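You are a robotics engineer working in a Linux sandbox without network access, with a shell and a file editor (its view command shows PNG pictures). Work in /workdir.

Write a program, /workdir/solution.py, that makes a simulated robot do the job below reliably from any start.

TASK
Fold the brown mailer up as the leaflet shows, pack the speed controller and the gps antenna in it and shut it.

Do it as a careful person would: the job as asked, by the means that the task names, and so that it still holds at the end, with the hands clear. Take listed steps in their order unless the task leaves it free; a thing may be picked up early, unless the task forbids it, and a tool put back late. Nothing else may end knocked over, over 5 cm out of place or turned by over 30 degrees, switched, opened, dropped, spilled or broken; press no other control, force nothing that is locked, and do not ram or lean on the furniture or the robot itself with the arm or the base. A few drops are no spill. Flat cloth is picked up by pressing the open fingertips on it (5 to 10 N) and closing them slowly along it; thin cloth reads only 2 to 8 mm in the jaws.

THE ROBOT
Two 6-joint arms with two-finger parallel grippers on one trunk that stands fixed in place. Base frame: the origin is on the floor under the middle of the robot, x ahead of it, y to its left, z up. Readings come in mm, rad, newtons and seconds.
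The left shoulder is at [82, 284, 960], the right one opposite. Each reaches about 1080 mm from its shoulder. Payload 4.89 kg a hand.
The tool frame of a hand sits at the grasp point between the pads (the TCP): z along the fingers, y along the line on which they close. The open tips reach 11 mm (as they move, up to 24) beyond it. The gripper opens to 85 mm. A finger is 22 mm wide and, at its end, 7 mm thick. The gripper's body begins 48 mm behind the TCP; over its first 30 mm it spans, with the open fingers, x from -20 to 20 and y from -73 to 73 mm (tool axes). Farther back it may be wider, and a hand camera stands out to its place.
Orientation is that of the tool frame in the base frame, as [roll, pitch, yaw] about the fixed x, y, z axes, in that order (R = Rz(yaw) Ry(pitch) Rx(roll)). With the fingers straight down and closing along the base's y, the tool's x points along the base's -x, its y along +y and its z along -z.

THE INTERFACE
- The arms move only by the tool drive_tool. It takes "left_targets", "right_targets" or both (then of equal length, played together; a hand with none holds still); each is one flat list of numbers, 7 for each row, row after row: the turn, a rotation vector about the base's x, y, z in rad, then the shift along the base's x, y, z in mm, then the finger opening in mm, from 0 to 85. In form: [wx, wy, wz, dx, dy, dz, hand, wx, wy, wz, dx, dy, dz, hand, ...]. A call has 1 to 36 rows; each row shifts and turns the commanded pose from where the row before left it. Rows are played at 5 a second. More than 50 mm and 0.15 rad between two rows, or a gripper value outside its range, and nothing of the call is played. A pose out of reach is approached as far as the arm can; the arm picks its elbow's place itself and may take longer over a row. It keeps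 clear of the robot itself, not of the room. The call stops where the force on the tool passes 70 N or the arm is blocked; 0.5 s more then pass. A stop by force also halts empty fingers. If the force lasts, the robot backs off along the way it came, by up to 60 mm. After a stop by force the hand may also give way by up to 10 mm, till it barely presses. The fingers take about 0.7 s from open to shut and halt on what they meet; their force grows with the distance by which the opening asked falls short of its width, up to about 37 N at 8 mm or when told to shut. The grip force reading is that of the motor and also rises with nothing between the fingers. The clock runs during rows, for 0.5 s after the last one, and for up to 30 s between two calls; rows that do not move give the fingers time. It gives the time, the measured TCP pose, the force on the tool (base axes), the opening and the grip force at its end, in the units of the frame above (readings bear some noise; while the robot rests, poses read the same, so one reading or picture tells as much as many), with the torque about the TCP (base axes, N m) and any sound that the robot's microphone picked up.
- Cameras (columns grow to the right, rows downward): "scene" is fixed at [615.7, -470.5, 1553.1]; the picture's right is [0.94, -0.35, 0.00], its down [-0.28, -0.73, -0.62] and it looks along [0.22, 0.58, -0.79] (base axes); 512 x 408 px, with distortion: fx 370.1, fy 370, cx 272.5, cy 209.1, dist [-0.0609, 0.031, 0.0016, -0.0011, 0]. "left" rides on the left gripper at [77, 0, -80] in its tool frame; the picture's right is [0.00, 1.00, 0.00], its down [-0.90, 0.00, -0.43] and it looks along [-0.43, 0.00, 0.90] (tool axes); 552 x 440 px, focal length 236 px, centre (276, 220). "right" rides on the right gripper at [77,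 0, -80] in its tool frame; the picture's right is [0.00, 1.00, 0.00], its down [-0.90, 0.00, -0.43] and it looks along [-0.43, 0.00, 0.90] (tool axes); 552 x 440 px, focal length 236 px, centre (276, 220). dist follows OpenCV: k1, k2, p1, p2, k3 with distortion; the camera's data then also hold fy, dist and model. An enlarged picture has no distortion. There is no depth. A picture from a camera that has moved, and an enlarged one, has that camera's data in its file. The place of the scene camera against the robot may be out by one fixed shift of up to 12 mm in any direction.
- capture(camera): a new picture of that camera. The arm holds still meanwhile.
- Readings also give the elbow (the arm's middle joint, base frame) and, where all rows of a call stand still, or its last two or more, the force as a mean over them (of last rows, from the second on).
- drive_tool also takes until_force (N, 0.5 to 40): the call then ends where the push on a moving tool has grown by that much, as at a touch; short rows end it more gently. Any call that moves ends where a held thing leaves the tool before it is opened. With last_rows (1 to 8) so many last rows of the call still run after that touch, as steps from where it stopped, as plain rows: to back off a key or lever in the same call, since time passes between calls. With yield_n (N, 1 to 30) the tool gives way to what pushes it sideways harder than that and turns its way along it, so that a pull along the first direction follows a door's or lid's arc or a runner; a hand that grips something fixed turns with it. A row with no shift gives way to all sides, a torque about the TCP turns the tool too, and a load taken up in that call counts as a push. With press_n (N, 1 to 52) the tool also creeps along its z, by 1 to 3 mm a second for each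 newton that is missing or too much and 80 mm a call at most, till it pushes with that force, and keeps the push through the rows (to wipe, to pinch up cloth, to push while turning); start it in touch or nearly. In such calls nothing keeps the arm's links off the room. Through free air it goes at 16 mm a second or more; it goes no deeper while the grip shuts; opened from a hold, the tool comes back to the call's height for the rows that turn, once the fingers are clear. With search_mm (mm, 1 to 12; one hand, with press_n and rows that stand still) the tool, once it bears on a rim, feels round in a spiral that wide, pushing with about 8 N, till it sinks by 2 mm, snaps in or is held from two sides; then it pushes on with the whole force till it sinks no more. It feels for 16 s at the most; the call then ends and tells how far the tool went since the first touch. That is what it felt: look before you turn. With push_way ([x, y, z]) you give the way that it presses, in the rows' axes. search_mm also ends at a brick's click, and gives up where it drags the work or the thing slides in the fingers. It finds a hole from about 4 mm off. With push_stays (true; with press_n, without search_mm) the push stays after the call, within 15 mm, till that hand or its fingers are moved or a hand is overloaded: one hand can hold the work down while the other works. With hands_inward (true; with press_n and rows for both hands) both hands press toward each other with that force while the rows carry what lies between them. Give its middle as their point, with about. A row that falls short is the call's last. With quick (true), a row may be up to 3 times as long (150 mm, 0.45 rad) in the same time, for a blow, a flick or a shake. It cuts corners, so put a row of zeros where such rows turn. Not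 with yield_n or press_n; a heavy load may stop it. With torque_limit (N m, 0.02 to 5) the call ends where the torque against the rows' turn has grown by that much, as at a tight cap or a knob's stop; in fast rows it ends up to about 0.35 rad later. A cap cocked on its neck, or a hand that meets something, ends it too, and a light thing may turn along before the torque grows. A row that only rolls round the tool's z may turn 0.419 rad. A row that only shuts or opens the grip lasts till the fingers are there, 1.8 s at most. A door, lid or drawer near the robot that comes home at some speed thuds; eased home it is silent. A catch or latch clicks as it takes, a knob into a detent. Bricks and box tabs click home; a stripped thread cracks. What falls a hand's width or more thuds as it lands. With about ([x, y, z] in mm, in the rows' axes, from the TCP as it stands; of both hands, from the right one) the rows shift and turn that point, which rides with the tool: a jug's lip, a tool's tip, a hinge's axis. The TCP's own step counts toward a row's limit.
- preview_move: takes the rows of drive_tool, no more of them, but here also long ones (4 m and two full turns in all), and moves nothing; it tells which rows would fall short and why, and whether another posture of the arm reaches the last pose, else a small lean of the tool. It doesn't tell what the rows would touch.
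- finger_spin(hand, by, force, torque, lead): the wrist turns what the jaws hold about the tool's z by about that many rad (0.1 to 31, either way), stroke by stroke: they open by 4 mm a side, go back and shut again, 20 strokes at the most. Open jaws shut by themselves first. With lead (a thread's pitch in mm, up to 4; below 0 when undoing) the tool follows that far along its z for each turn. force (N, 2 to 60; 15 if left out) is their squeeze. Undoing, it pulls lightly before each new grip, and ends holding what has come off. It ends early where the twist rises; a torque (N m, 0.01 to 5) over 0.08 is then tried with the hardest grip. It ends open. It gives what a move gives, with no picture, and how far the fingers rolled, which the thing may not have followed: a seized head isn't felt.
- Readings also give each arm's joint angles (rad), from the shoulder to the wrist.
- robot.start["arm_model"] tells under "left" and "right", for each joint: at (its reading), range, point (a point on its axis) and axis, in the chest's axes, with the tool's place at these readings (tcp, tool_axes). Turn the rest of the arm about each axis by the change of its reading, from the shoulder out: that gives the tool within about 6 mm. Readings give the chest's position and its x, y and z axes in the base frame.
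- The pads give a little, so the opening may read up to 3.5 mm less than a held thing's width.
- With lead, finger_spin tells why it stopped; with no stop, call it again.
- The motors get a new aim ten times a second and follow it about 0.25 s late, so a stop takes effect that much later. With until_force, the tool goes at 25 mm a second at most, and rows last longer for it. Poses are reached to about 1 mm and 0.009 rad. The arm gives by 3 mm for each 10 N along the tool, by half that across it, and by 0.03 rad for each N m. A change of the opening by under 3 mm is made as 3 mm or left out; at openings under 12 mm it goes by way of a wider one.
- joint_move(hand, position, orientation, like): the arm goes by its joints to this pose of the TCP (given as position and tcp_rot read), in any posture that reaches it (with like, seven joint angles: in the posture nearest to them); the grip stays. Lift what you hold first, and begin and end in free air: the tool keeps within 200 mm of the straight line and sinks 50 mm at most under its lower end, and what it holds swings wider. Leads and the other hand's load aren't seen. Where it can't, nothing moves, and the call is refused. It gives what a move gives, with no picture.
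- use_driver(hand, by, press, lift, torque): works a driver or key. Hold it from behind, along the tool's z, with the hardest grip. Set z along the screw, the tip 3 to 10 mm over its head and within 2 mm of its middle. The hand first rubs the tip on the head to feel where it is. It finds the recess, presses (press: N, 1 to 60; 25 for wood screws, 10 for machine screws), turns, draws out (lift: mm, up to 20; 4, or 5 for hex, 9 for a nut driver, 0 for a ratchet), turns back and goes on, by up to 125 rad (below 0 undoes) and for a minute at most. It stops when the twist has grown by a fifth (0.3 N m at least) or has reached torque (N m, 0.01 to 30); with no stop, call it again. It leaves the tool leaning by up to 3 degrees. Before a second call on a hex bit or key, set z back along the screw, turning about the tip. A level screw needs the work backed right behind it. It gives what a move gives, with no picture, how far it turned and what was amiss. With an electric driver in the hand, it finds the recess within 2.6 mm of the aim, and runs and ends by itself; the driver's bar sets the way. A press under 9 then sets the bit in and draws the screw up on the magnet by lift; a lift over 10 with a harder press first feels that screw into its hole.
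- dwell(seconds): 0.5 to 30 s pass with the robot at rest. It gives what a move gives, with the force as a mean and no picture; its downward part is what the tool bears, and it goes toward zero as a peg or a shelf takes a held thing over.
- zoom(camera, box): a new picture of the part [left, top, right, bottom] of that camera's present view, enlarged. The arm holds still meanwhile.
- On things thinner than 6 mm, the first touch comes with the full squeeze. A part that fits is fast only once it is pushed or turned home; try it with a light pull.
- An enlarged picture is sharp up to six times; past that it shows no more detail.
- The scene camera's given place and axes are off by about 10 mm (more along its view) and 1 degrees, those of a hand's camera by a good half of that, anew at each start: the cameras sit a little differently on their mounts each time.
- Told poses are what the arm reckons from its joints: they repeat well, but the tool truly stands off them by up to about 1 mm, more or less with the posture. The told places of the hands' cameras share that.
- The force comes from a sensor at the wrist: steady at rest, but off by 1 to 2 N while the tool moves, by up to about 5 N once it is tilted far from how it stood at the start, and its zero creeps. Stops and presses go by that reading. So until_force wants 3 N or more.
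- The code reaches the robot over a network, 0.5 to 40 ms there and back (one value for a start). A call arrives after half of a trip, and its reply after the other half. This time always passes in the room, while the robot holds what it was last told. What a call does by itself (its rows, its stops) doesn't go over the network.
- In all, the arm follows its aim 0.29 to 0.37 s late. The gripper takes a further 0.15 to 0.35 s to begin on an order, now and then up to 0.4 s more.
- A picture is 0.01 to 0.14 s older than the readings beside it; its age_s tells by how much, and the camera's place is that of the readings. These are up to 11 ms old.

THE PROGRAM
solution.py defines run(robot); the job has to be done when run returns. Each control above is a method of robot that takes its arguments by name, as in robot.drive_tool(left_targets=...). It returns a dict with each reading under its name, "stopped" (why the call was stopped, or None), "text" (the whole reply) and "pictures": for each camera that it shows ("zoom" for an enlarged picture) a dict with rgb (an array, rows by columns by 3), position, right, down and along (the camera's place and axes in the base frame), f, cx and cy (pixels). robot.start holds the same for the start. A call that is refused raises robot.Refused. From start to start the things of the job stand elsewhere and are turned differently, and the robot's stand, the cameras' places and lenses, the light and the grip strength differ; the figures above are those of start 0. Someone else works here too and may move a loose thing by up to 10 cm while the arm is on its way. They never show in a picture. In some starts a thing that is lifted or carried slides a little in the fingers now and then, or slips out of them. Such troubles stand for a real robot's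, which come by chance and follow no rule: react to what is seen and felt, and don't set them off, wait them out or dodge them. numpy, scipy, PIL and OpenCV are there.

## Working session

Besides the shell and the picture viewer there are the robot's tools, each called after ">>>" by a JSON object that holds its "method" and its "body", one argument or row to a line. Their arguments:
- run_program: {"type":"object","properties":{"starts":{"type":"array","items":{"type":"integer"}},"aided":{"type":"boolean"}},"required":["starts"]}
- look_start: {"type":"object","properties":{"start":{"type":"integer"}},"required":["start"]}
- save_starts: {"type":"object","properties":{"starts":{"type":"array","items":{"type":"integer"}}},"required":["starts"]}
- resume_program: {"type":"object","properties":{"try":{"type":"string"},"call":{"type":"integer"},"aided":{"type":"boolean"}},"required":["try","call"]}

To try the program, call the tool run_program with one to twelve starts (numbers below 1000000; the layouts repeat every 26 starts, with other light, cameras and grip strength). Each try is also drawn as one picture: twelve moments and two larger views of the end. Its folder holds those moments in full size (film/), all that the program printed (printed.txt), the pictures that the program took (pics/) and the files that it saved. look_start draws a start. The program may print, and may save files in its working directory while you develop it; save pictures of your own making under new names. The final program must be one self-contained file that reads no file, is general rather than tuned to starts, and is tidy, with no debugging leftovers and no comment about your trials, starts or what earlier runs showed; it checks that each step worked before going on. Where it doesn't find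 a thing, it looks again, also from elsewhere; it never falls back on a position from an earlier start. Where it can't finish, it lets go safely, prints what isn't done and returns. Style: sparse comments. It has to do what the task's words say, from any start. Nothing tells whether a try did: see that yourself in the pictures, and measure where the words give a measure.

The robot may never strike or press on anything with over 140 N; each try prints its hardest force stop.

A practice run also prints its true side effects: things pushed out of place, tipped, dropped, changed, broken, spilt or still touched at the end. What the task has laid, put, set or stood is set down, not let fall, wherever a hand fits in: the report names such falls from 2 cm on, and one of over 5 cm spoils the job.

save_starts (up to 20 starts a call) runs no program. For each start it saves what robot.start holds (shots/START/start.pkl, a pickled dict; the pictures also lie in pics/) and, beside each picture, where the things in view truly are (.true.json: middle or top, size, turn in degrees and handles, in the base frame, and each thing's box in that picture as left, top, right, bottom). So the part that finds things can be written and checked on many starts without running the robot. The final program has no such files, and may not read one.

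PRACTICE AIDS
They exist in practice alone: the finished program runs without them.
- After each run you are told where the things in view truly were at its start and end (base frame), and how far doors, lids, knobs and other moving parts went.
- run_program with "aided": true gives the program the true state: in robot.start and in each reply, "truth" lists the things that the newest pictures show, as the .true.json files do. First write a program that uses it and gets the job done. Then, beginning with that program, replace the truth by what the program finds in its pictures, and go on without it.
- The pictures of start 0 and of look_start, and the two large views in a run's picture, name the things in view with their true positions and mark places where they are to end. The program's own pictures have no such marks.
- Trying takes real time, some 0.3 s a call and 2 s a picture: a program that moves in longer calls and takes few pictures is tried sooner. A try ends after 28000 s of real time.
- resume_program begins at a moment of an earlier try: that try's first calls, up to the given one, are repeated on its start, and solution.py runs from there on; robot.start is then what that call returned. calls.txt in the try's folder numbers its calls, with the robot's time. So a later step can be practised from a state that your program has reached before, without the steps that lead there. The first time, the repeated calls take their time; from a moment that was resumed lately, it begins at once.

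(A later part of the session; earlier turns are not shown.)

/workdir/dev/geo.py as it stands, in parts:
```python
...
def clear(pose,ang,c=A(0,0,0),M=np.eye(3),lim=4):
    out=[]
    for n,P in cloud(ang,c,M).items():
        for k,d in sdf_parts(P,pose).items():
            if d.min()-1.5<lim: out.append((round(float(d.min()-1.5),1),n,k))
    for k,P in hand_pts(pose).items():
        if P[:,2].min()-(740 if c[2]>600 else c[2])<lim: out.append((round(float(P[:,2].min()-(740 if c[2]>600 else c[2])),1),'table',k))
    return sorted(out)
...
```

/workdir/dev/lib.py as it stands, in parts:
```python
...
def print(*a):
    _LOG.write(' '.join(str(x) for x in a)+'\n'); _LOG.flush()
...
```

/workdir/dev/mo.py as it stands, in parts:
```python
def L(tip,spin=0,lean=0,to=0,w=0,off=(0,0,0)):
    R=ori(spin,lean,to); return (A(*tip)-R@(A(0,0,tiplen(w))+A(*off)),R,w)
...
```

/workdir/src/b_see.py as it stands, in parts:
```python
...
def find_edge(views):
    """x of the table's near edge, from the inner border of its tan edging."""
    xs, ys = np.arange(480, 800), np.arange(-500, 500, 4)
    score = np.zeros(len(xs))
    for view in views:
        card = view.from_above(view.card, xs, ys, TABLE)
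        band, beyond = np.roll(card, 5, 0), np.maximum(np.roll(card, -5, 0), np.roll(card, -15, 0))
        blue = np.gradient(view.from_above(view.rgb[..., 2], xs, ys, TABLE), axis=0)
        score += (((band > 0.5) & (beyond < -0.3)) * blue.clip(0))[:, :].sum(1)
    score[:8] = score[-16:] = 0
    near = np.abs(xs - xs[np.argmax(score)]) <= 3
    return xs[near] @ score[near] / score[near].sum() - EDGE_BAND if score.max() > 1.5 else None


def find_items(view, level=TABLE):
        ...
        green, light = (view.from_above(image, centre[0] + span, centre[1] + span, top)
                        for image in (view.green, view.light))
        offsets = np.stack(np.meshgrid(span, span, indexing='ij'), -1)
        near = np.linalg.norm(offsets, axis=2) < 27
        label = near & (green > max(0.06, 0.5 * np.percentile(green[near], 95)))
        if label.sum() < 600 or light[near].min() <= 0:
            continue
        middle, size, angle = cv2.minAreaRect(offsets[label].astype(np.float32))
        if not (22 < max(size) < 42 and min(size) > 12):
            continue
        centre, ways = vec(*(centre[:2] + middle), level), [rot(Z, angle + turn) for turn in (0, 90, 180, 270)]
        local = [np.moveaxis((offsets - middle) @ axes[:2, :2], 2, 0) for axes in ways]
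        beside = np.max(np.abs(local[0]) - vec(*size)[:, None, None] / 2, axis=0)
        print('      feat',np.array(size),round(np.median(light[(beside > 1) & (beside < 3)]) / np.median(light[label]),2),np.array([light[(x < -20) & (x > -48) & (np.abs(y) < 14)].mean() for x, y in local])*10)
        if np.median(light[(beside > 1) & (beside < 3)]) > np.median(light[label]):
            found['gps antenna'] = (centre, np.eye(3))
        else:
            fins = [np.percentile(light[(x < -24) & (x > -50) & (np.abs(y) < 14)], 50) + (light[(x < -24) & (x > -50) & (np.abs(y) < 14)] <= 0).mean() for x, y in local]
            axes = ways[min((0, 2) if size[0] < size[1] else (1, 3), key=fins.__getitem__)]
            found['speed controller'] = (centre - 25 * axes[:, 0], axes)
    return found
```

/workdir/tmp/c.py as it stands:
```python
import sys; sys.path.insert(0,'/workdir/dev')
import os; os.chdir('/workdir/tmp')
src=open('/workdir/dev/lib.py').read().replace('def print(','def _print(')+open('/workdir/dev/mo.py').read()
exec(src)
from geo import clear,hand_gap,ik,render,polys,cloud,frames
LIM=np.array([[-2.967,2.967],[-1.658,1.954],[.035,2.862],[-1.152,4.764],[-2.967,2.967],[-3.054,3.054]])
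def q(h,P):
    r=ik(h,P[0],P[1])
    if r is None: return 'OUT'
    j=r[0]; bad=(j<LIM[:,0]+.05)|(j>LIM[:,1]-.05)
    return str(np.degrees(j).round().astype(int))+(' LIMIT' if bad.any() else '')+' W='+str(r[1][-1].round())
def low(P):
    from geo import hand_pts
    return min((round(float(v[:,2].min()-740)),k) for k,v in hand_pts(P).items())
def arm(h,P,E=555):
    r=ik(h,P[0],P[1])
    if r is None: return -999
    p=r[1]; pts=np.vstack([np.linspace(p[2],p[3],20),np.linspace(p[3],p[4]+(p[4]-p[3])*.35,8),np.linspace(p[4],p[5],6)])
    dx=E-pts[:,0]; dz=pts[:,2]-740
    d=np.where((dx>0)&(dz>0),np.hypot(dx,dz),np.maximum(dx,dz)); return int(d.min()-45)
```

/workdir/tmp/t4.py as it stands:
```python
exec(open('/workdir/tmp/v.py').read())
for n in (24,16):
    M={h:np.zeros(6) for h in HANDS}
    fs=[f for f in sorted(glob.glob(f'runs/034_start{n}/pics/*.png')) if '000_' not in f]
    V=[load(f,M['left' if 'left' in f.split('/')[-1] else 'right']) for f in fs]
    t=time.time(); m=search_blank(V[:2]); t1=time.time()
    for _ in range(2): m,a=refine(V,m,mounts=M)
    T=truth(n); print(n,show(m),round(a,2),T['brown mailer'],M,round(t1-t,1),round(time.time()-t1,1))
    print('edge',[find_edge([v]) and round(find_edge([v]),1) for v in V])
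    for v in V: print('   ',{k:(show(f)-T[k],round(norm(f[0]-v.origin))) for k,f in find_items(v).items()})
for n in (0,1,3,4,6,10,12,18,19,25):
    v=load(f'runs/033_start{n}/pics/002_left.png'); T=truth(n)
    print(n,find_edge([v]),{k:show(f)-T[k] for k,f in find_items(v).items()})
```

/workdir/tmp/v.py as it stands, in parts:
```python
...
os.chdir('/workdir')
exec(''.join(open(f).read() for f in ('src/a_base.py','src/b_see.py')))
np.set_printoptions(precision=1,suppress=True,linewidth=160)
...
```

```bash
cd /workdir && python3 - <<'E'
s=open('src/b_see.py').read()
a=s.index("        if not (22 < max(size)"); b=s.index("    return found",a)
s=s[:a]+'''        centre, axes = vec(*(centre[:2] + middle), level), rot(Z, angle + 90 * (size[0] > size[1]))
        x, y = np.moveaxis((offsets - middle) @ axes[:2, :2], 2, 0)
        beside = np.maximum(np.abs(x) - min(size) / 2, np.abs(y) - max(size) / 2)
        pale = np.median(light[(beside > 1) & (beside < 3)]) > 1.15 * np.median(light[label])
        if pale and 17 < min(size) < 24.5 and 25 < max(size) < 33:
            found['gps antenna'] = (centre, np.eye(3))
        elif 24.5 < min(size) < 32 and 30 < max(size) < 40:
            fins = [abs(np.median(light[(np.abs(x - at) < 13) & (np.abs(y) < 14)]) - 0.6) for at in (-37, 37)]
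            axes = axes @ rot(Z, 180 * np.argmin(fins))
            found['speed controller'] = (centre - 25 * axes[:, 0], axes)
'''+s[b:]
s=s.replace("blue.clip(0))[:, :].sum(1)","blue.clip(0)).sum(1)")
open('src/b_see.py','w').write(s)
E
python3 tmp/t4.py | grep -v edge | grep -c speed; for r in 024 025 026 028 029; do echo "== $r"; cat $(find runs/${r}_* -name log.txt) | cut -c1-230 | head -24; done
```

```text
15
== 024
      ([749.0, 1.0, 742.0], 90.0, 0) FW=87 ?
[2] 84s slid | r tip=[-42.8 -51.3  28.1] e=[-0.8  0.2  0.3] F=[-0.8  0.9  1.9] w=4.4
      ([799.0, -21.0, 741.0], 90.0, 0) FW=87 ?
[4] 89s press | l tip=[ 61.6 102.   10. ] e=[0. 0. 0.] F=[ 4.9  2.3 14.1] w=0.0 | r tip=[-42.4 -50.9  28.1] e=[-0.4  0.7  0.3] F=[-1.1  0.2  0.9] w=3.9
      ([799.0, -20.0, 742.0], 90.0, 0) FW=88 ?
[7] 93s repinch | l tip=[ 61.  101.2  10.3] e=[-0.5 -0.7  0.1] F=[ 0.4 -0.4 14.9] w=0.0 | r tip=[-40.5 -48.3  15.6] e=[ 1.5  3.1 -1. ] F=[5.2 4.1 1.4] w=3.1
      ([799.0, -24.0, 743.0], 89.0, 1) FW=88 BW=1 ?
[8] 96s 55 | l tip=[ 60.9 101.8  10.3] e=[-0.6 -0.2  0.2] F=[ 0.4  1.7 15.7] w=0.0 | r tip=[-42.8  -9.9 101.9] e=[-0.9 -1.8  1.2] F=[ 1.5 -6.8  3.2] w=3.6
      ([779.0, -26.0, 792.0], 88.0, 48) FW=43 BW=35 LID=13 rw=1 ?
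[9] 99s 100 | l tip=[ 60.8 101.7  10.4] e=[-0.7 -0.3  0.3] F=[ 1.   1.7 15.2] w=0.0 | r tip=[-39.4  70.9 119. ] e=[2.6 0.1 1.3] F=[10.7 -2.9  3.1] w=3.6
      ([740.0, -24.0, 797.0], 87.0, 96) FW=1 BW=92 LID=4 rw=1 ?
[10] 100s 125 | l tip=[ 60.4 101.9  10.2] e=[-1.1 -0.1  0.1] F=[-0.9  2.7 15.8] w=0.0 | r tip=[-38.3 119.1  99.5] e=[3.6 1.  0.8] F=[13.9 -1.5  3.9] w=3.1
      ([718.0, -24.0, 786.0], 88.0, 122) BW=121 LID=3 ?
      ([718.0, -24.0, 786.0], 88.0, 122) BW=121 LID=3 ?
[12] 103s 75 | l tip=[ 60.5 101.7  10.2] e=[-1.  -0.3  0.1] F=[-0.5  2.6 15.8] w=0.0 | r tip=[-40.9  25.5 115.2] e=[ 0.8  0.9 -0.7] F=[4.4 0.1 1. ] w=3.1
      ([762.0, -24.0, 794.0], 88.0, 73) FW=18 BW=69 LID=4 ?
[13] 105s left | l tip=[279.7 160.5  83.5] e=[0. 0. 0.] F=[3.2 0.  0.5] w=0.0 | r tip=[-42.5  25.2 115.4] e=[-0.6  0.6 -0.4] F=[-0.9 -0.6  0.8] w=2.9
      ([759.0, -27.0, 795.0], 90.0, 70) FW=20 BW=67 LID=4 ?
[14] 109s 118 | r tip=[-42.4 -44.1  14.6] e=[-0.5  0.6 -0.6] F=[1.5 0.  2. ] w=3.1
      ([800.0, -26.0, 743.0], 89.0, 1) FW=117 row=1 BW=52 LID=4 ?
[15] 111s 85 | r tip=[-42.2 -52.2  16.5] e=[-0.4  0.8 -0.3] F=[-0.6  0.8  1.5] w=2.9
      ([801.0, -26.0, 743.0], 90.0, 1) FW=84 row=1 BW=52 LID=4 ?
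      ([801.0, -26.0, 743.0], 90.0, 1) FW=84 row=1 BW=52 LID=4 ?
[17] 117s ear0 | l tip=[113.2 -53.4  17.3] e=[ 1.2 -0.1 -1.1] F=[ 1.3 -0.5 -2.6] w=0.0
== 025
      ([751.0, -26.0, 794.0], 88.0, 91) rfe=89 FW=87 row=90 rwt=78 riw=101 rbe=90 low=-1 BW=91 ?
  NOTE 4 heard: click
[4] 161s 66 | l tip=[79.2  0.3 65.8] e=[ 0.3  0.3 -0.2] F=[ 2.8 -2.8  1. ] w=0.0 | r tip=[-36.8 -52.3  14. ] e=[-0.1  0.1 -0.2] F=[ 4.  -4.2  0.6] w=2.9
      ([751.0, -26.0, 793.0], 88.0, 91) rfe=89 FW=87 row=90 rwt=80 riw=99 rbe=90 low=-1 BW=91 LID=3 ?
[5] 162s 63 | l tip=[78.8  0.4 63.5] e=[-0.1  0.4  0.5] F=[ 2.9 -2.4  3.6] w=0.0 | r tip=[-37.8 -52.   13.2] e=[-0.8  0.4 -0.8] F=[ 3.9 -3.9 -1.3] w=2.9
      ([752.0, -27.0, 793.0], 88.0, 91) rfe=89 FW=87 row=90 rwt=80 riw=99 rbe=90 low=-1 BW=91 LID=3 ?
[6] 163s 60 | l tip=[78.9  0.5 61.4] e=[-0.   0.5  1.4] F=[ 3.9 -2.5  4.9] w=0.0 | r tip=[-38.2 -52.   12.7] e=[-1.2  0.4 -1.2] F=[ 2.8 -3.8 -2.5] w=2.9
      ([753.0, -28.0, 793.0], 87.0, 91) rfe=89 FW=87 row=90 rwt=80 riw=99 rbe=90 low=-2 BW=91 LID=3 ?
[7] 164s 57 | l tip=[78.9  0.4 58.8] e=[-0.   0.4  1.8] F=[ 3.9 -3.3  5. ] w=0.0 | r tip=[-38.4 -52.   12.4] e=[-1.3  0.4 -1.5] F=[ 2.5 -3.8 -2.8] w=2.9
      ([754.0, -29.0, 793.0], 86.0, 91) rfe=90 FW=88 row=90 rwt=80 riw=99 rbe=90 low=-2 BW=91 LID=3 ?
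[8] 164s 54 | l tip=[79.   0.4 55.4] e=[0.1 0.4 1.4] F=[ 4.3 -2.7  5.3] w=0.0 | r tip=[-38.7 -52.1  12.3] e=[-1.6  0.4 -1.7] F=[ 1.7 -4.1 -3.2] w=2.9
      ([755.0, -30.0, 793.0], 84.0, 91) rfe=90 FW=88 row=90 rwt=80 riw=99 rbe=90 low=-2 BW=91 LID=3 ?
time_s: 164.4
left_position: [676.5, 55.7, 801.7]
left_tcp_rot: [3.044, -1.183, 0.068]
left_wrist_force: [-5.1, 4.5, 2.7]
left_ft_torque: [-0.11, 0.22, -0.24]
left_width: 0.0
left_finger_force: 23.7
left_joint angles: [0.482, 1.03, 0.0, 1.834, 4.013, 1.981, -2.925]
left_elbow: [379.9, 245.2, 1178.9]
right_position: [715.6, -74.2, 845.7]
right_tcp_rot: [-1.597, 0.019, -1.153]
right_wrist_force: [3.3, 1.6, 4.1]
== 026
      ([752.0, -28.0, 793.0], 85.0, 90) rfe=89 FW=88 rwt=80 low=-1 LID=3 ?
[4] 184s grip | l tip=[80.3  6.1 24.8] e=[0.3 0.4 0.4] F=[ 3.3 -2.7 -0.1] w=9.6 | r tip=[-317.  -133.   166.9] e=[ 0.5 -0.2  0.4] F=[-0.7  0.9  0. ] w=0.0
      ([753.0, -27.0, 795.0], 86.0, 90) rfe=89 FW=88 row=90 rwt=81 riw=99 rbe=90 BW=90 LID=3 ?
[5] 188s upright | l tip=[80.4  4.7 25.9] e=[ 0.4 -0.3  1.1] F=[-0.4  0.6  1.4] w=9.6 | r tip=[-329.4  211.7  185.9] e=[0.5 0.2 0.1] F=[-0.5 -0.1 -0.6] w=0.0
      ([776.0, 1.0, 742.0], 92.0, 0) rfe=90 FW=88 row=90 rwt=81 riw=99 rbe=90 BW=90 LID=3 ?
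[6] 193s ear0 | r tip=[-112.1  -51.6   18.2] e=[-0.1 -0.  -1.3] F=[ 0.1 -1.9  1.2] w=0.0
      ([773.0, 1.0, 742.0], 91.0, 0) rfe=90 FW=88 row=90 rwt=81 riw=99 lfe=28 rbe=90 BW=90 ?LID
[7] 195s ear | r tip=[-50.5 -37.6  13.1] e=[-0.7  0.3 -0.4] F=[-2.2 -0.1  2.2] w=0.0
      ([775.0, 2.0, 742.0], 91.0, 0) rfe=90 FW=88 row=90 rwt=81 riw=99 lfe=165 rbe=90 BW=89 ?LID
[8] 198s out | r tip=[-120.8    3.1   90.6] e=[-0.4  0.3 -0.7] F=[2.  0.3 1. ] w=0.0
      ([774.0, 1.0, 741.0], 92.0, 0) rfe=90 FW=88 row=90 rwt=81 riw=99 lfe=84 rbe=90 BW=88 ?LID
[9] 201s ear0 | r tip=[-111.7   51.7   18.9] e=[ 0.3  0.1 -0.6] F=[0.6 0.8 1.8] w=0.0
      ([776.0, 1.0, 741.0], 92.0, 0) rfe=90 FW=88 row=90 rwt=81 riw=99 rbe=90 lbe=10 ?lfe,BW,LID
[10] 202s ear | r tip=[-51.1  37.5  13. ] e=[-1.3 -0.5 -0.5] F=[-3.  -4.5  2.1] w=0.0
      ([771.0, 2.0, 742.0], 90.0, 0) rfe=90 row=90 rwt=81 riw=99 lfe=84 rbe=90 BW=88 lbe=172 lw=-2 ?FW,LID
[11] 204s out | r tip=[-121.    -2.6   90.4] e=[-0.7  0.2 -0.9] F=[ 0.  -0.3  1.1] w=0.0
      ([774.0, 1.0, 741.0], 92.0, 0) rfe=90 FW=88 row=90 rwt=81 riw=99 lfe=84 rbe=90 BW=88 lbe=89 lw=-2 ?LID
  NOTE 12 right hand out of reach, approached as far as the arm can: row 7 (row 7: joint 6 at its end (1 is at the shoulder); short by 13.0 mm and 0.017 rad)
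[13] 210s back | l tip=[80.1  6.  25.8] e=[ 0.1 -1.   1. ] F=[ 2.8 -5.   0.3] w=9.6 | r tip=[-334.5 -133.8  102.5] e=[-0.3  0.   0.1] F=[-1.  -1.6 -0.6] w=0.0
      ([752.0, 30.0, 795.0], 91.0, 89) rfe=89 FW=88 row=90 rwt=81 riw=99 lfe=84 rbe=90 BW=89 lbe=89 LID=2 ?
[14] 212s behind | l tip=[79.9  6.2 25.8] e=[-0.1 -0.8  1. ] F=[ 3.3 -6.1 -0.3] w=9.6 | r tip=[-180.5    4.7  -40.3] e=[-0.5 -0.3 -0.2] F=[0.5 0.1 0.5] w=0.0
      ([752.0, 30.0, 795.0], 91.0, 89) rfe=89 FW=88 row=90 rwt=81 riw=99 rbe=90 BW=89 LID=2 ?lfe,lbe
[15] 214s up | l tip=[79.7  6.2 26.1] e=[-0.2 -0.7  1.4] F=[ 3.9 -6.1  0.6] w=9.6 | r tip=[-183.     4.1   25.6] e=[-0.5 -0.9  0. ] F=[-0.9 -1.  -1.8] w=0.0
      ([749.0, 30.0, 795.0], 90.0, 89) rfe=90 FW=88 row=90 rwt=81 riw=99 lfe=84 rbe=90 low=20 BW=90 lwt=6 liw=5 ?lbe,LID
== 028
      ([752.0, 30.0, 795.0], 91.0, 89) rfe=89 FW=88 row=90 rwt=81 riw=99 lfe=89 BW=90 lwt=78 lw=-1 LID=2 ?
  NOTE 3 heard: click
[3] 236s seat | l tip=[80.4  6.5 24.4] e=[ 0.4  0.2 -1.1] F=[ 2.5 -3.3 -1.1] w=9.6 | r tip=[-78.3  -0.   58.1] e=[0. 0. 0.] F=[2.9 1.9 2.3] w=0.0
      ([755.0, 32.0, 796.0], 92.0, 89) rfe=90 row=90 rwt=81 riw=100 lfe=89 low=90 lwt=81 liw=98 lbe=89 lw=-1 LID=2 ?FW,BW
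[6] 243s upright | l tip=[81.3  3.9 27.3] e=[ 1.2 -1.   2.6] F=[0.4 0.3 3.6] w=9.6 | r tip=[-250.7   39.6  201.1] e=[-0.8 -0.4  1. ] F=[0.2 0.  0.6] w=0.0
      ([757.0, 2.0, 742.0], 92.0, 0) rfe=90 FW=89 row=90 rwt=81 riw=99 lfe=89 BW=90 lwt=81 liw=98 lbe=89 LID=2 ?low
[8] 246s free | l tip=[ 80.6 -22.3  90.9] e=[ 0.4 -0.9  0.6] F=[-0.3  0.1 -0.4] w=28.3
      ([757.0, 2.0, 741.0], 92.0, 0) rfe=89 FW=89 row=90 rwt=81 riw=98 lfe=89 BW=90 lwt=81 liw=98 LID=2 ?low,lbe
[10] 252s lid | l tip=[  0.7  50.8 140.8] e=[ 0.8 -1.   0.1] F=[0.4 0.2 0.2] w=2.9
      ([758.0, 2.0, 742.0], 92.0, 1) row=90 rwt=81 riw=98 low=90 BW=90 lwt=81 liw=98 lbe=89 lw=-1 LID=2 ?rfe,FW,lfe
[11] 254s w0 | r tip=[-105.9   52.1  112.3] e=[0.  0.4 0.3] F=[1.4 2.6 0.9] w=0.0
      ([760.0, 3.0, 743.0], 93.0, 1) rwt=81 riw=98 lfe=89 low=90 BW=90 lwt=81 liw=98 lbe=89 lw=15 LID=2 ?rfe,FW,row
[12] 256s w1 | l tip=[  1.3  52.7 141.1] e=[1.2 0.7 0.4] F=[2.7 4.1 0.6] w=3.1 | r tip=[-41.7  38.  113.2] e=[-1.3 -0.8  1.2] F=[-3.6 -4.7  0.2] w=0.0
      ([756.0, 2.0, 743.0], 91.0, 1) FW=89 rwt=81 lfe=89 low=90 BW=90 lwt=81 liw=98 lbe=89 lw=172 LID=3 ?rfe,row,riw
[13] 258s out | r tip=[-117.6   -9.1  197.5] e=[-0.4 -0.   0.5] F=[0.2 0.4 0.8] w=0.0
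      ([758.0, 2.0, 743.0], 92.0, 2) row=90 rwt=81 riw=98 low=90 BW=90 lwt=81 liw=98 lbe=89 lw=89 LID=3 ?rfe,FW,lfe
[15] 262s free | l tip=[221.5  59.1 240.9] e=[ 1.4 -1.1  0.9] F=[ 0.5  0.8 -0.9] w=0.0
      ([758.0, 2.0, 741.0], 92.0, 0) FW=89 rwt=81 lfe=89 low=90 BW=90 lwt=81 liw=98 lbe=89 lw=88 LID=3 ?rfe,row,riw
[17] 267s lid | r tip=[ -0.1  50.6 141.4] e=[-0.2 -0.9  0.7] F=[-0.3  0.   0. ] w=2.9
      ([760.0, 2.0, 743.0], 92.0, 2) row=90 rwt=81 riw=98 low=90 BW=90 lwt=81 liw=98 lbe=89 lw=88 LID=2 ?rfe,FW,lfe
[18] 269s w0 | l tip=[106.4  50.8 112. ] e=[ 0.3 -1.   0.2] F=[ 0.8  3.7 -2.8] w=0.0
      ([762.0, 1.0, 744.0], 91.0, 2) rfe=89 row=90 rwt=81 riw=98 BW=90 lwt=81 liw=98 lbe=89 lw=88 LID=2 rw=16 ?FW,lfe,low
[19] 271s w1 | l tip=[ 41.9  37.1 112.9] e=[ 1.3 -1.8  1. ] F=[ 3.9 -2.6 -2.5] w=0.0 | r tip=[ -0.3  52.  141.6] e=[-0.4  0.4  0.9] F=[-3.2  2.9  0.6] w=3.1
      ([759.0, 2.0, 744.0], 92.0, 3) rfe=89 FW=89 row=90 rwt=81 riw=98 BW=90 lwt=81 lbe=89 lw=88 LID=3 rw=172 ?lfe,low,liw
== 029
      ([752.0, -5.0, 741.0], 89.0, 0) rfe=89 FW=89 row=90 rwt=81 riw=98 BW=90 lwt=81 liw=98 lw=88 LID=4 rw=103 TF=53 ?
[3] 289s hold | l tip=[86.1 -5.9 59.3] e=[0. 0. 0.] F=[2.9 2.2 6.6] w=0.0
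      ([752.0, -5.0, 741.0], 89.0, 0) rfe=90 FW=89 row=90 rwt=81 riw=98 BW=90 lwt=81 liw=98 lw=88 LID=4 rw=103 TF=53 ?
[5] 292s astride | l tip=[85.9 -6.1 59. ] e=[-0.2 -0.1 -0.3] F=[3.3 1.4 5.9] w=0.0 | r tip=[ -0.1  34.  151.9] e=[-0.3 -0.8  1.3] F=[-1.2 -0.3  4.2] w=36.4
      ([752.0, -5.0, 741.0], 89.0, 0) rfe=90 FW=89 row=90 rwt=81 riw=98 BW=90 lwt=81 liw=98 lw=88 LID=8 rw=103 TF=100 ?
[6] 293s al 30 | l tip=[86.  -6.1 59. ] e=[-0.1 -0.1 -0.3] F=[3.2 1.4 5.9] w=0.0 | r tip=[ -0.4  -1.6 123.5] e=[-0.6 -1.2  1.7] F=[-0.9 -2.3  4.6] w=36.4
      ([752.0, -5.0, 741.0], 89.0, 0) rfe=90 FW=89 row=90 rwt=81 riw=98 BW=91 lwt=81 liw=98 lw=88 LID=33 rw=103 TF=108 ?
      ([752.0, -5.0, 741.0], 89.0, 0) rfe=90 FW=89 row=90 rwt=81 riw=98 BW=91 lwt=81 liw=98 lw=88 LID=33 rw=103 TF=108 ?
[8] 294s al 55 | l tip=[86.  -6.1 58.9] e=[-0.1 -0.1 -0.4] F=[3.2 1.6 6.2] w=0.0 | r tip=[ -0.6 -16.9 100.3] e=[-0.8 -1.1  3.4] F=[ 0.2 -3.6  6.6] w=38.0
      ([751.0, -5.0, 741.0], 88.0, 0) rfe=90 FW=90 row=90 rwt=81 riw=98 BW=91 lwt=81 liw=98 lw=88 LID=51 rw=103 TF=108 ?
      ([751.0, -5.0, 741.0], 88.0, 0) rfe=90 FW=90 row=90 rwt=81 riw=98 BW=91 lwt=81 liw=98 lw=88 LID=51 rw=103 TF=108 ?
[10] 296s al 70 | l tip=[86.1 -6.1 58.8] e=[-0.1 -0.1 -0.5] F=[ 3.6 -0.1  5.5] w=0.0 | r tip=[ -0.6 -24.6  91.7] e=[-0.7  2.   7.5] F=[-2.5  8.2 16.6] w=38.7
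      ([752.0, -5.0, 741.0], 89.0, 0) rfe=90 FW=86 row=90 rwt=81 riw=98 BW=91 lwt=81 liw=98 lw=88 LID=59 rw=103 TF=100 ?
      ([752.0, -5.0, 741.0], 89.0, 0) rfe=90 FW=86 row=90 rwt=81 riw=98 BW=91 lwt=81 liw=98 lw=88 LID=59 rw=103 TF=100 ?
  NOTE 12 stopped in row 3 (right hand): the held thing left the tool; the commanded pose is now the measured one
[12] 297s al 85 | l tip=[86.  -6.6 58.1] e=[-0.1 -0.6 -1.2] F=[ 2.8 -0.9  6.9] w=0.0 | r tip=[ -0.7 -29.   92.4] e=[0. 0. 0.] F=[-1.9  2.1  6.5] w=38.5
      ([756.0, -6.0, 741.0], 91.0, 0) rfe=90 FW=88 row=90 rwt=81 riw=98 BW=91 lwt=81 liw=98 lw=88 LID=58 rw=103 TF=101 ?
      ([756.0, -6.0, 741.0], 91.0, 0) rfe=90 FW=88 row=90 rwt=81 riw=98 BW=91 lwt=81 liw=98 lw=88 LID=58 rw=103 TF=101 ?
  NOTE 14 stopped in row 2 (right hand): the held thing left the tool; the commanded pose is now the measured one
[14] 299s al 90 | l tip=[86.6 -5.8 57.2] e=[ 0.5  0.2 -2.1] F=[3.4 1.3 6.3] w=0.0 | r tip=[ -0.3 -35.9  65.6] e=[0. 0. 0.] F=[-0.6 -0.9  1.3] w=35.6
      ([753.0, -6.0, 741.0], 89.0, 0) rfe=90 FW=91 row=90 rwt=81 riw=98 lfe=90 lwt=81 liw=98 lw=89 LID=86 rw=102 TF=46 ?BW
      ([753.0, -6.0, 741.0], 89.0, 0) rfe=90 FW=91 row=90 rwt=81 riw=98 lfe=90 lwt=81 liw=98 lw=89 LID=86 rw=102 TF=46 ?BW
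[16] 300s press | l tip=[86.5 -5.8 57.1] e=[ 0.4  0.2 -2.2] F=[3.3 0.8 6.1] w=0.0 | r tip=[ -0.2 -35.7  65.1] e=[0. 0. 0.] F=[-0.4 -0.7  0.8] w=35.6
      ([753.0, -6.0, 741.0], 89.0, 0) rfe=90 FW=91 row=90 rwt=81 riw=98 lfe=90 lwt=81 liw=98 lw=89 LID=86 rw=102 TF=47 ?BW
```

```bash
cd /workdir && cat > tmp/t6.py <<'E'
exec(open('/workdir/tmp/c.py').read())
ang={'FW':90,'BW':90,'rfe':90,'lfe':90,'rbe':90,'lbe':90,'row':90,'low':90,'rwt':81,'lwt':81,'riw':99,'liw':99,'LID':3}
for name,w,xs in (('gps',57,(12,18,24,30)),('esc',44,(20,26,35,42))):
  for x in xs:
    for z in (7,9,12,15):
        print(name,x,z,[c for c in clear(L((x,0,z),0,15,-90,w),ang,lim=3) if c[1] not in('table','base')][:2])
E
python3 tmp/t6.py
```

```text
gps 12 7 [(1.5, 'riw', 'coup-'), (1.5, 'rwt', 'coup-')]
gps 12 9 [(1.9, 'riw', 'coup-'), (1.9, 'rwt', 'coup-')]
gps 12 12 [(2.4, 'riw', 'coup-'), (2.4, 'rwt', 'coup-')]
gps 12 15 [(2.9, 'riw', 'coup-'), (2.9, 'rwt', 'coup-')]
gps 18 7 [(-4.2, 'riw', 'coup-'), (-4.2, 'rwt', 'coup-')]
gps 18 9 [(-3.9, 'riw', 'coup-'), (-3.9, 'rwt', 'coup-')]
gps 18 12 [(-3.4, 'riw', 'coup-'), (-3.4, 'rwt', 'coup-')]
gps 18 15 [(-2.9, 'riw', 'coup-'), (-2.9, 'rwt', 'coup-')]
gps 24 7 [(-6.9, 'rwt', 'coup-'), (-6.7, 'riw', 'foll-')]
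gps 24 9 [(-6.7, 'riw', 'foll-'), (-6.6, 'rwt', 'coup-')]
gps 24 12 [(-6.7, 'riw', 'foll-'), (-6.7, 'rwt', 'foll-')]
gps 24 15 [(-6.8, 'riw', 'foll-'), (-6.8, 'rwt', 'foll-')]
gps 30 7 [(-7.3, 'riw', 'foll-'), (-6.5, 'row', 'coup-')]
gps 30 9 [(-7.2, 'riw', 'foll-'), (-6.5, 'row', 'coup-')]
gps 30 12 [(-7.5, 'rwt', 'foll-'), (-7.2, 'riw', 'foll-')]
gps 30 15 [(-7.4, 'riw', 'foll-'), (-7.4, 'rwt', 'foll-')]
esc 20 7 [(-1.3, 'riw', 'coup-'), (-1.3, 'rwt', 'coup-')]
esc 20 9 [(-0.6, 'riw', 'coup-'), (-0.6, 'rwt', 'coup-')]
esc 20 12 [(0.3, 'riw', 'coup-'), (0.3, 'rwt', 'coup-')]
esc 20 15 [(1.1, 'riw', 'coup-'), (1.1, 'rwt', 'coup-')]
esc 26 7 [(-6.6, 'riw', 'coup-'), (-6.6, 'rwt', 'coup-')]
esc 26 9 [(-6.0, 'riw', 'coup-'), (-6.0, 'rwt', 'coup-')]
esc 26 12 [(-5.2, 'riw', 'coup-'), (-5.2, 'rwt', 'coup-')]
esc 26 15 [(-4.4, 'riw', 'coup-'), (-4.4, 'rwt', 'coup-')]
esc 35 7 [(-7.4, 'row', 'coup-'), (-7.4, 'rwt', 'coup-')]
esc 35 9 [(-7.5, 'row', 'coup-'), (-7.5, 'rwt', 'coup-')]
esc 35 12 [(-7.4, 'riw', 'foll-'), (-7.0, 'rwt', 'foll-')]
esc 35 15 [(-7.4, 'riw', 'foll-'), (-7.4, 'rwt', 'foll-')]
esc 42 7 [(-7.4, 'row', 'foll-'), (-7.2, 'rfe', 'foll-')]
esc 42 9 [(-7.4, 'row', 'foll-'), (-7.3, 'riw', 'foll-')]
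esc 42 12 [(-7.4, 'row', 'foll-'), (-7.4, 'rwt', 'foll-')]
esc 42 15 [(-7.5, 'row', 'foll-'), (-7.5, 'rwt', 'foll-')]
```

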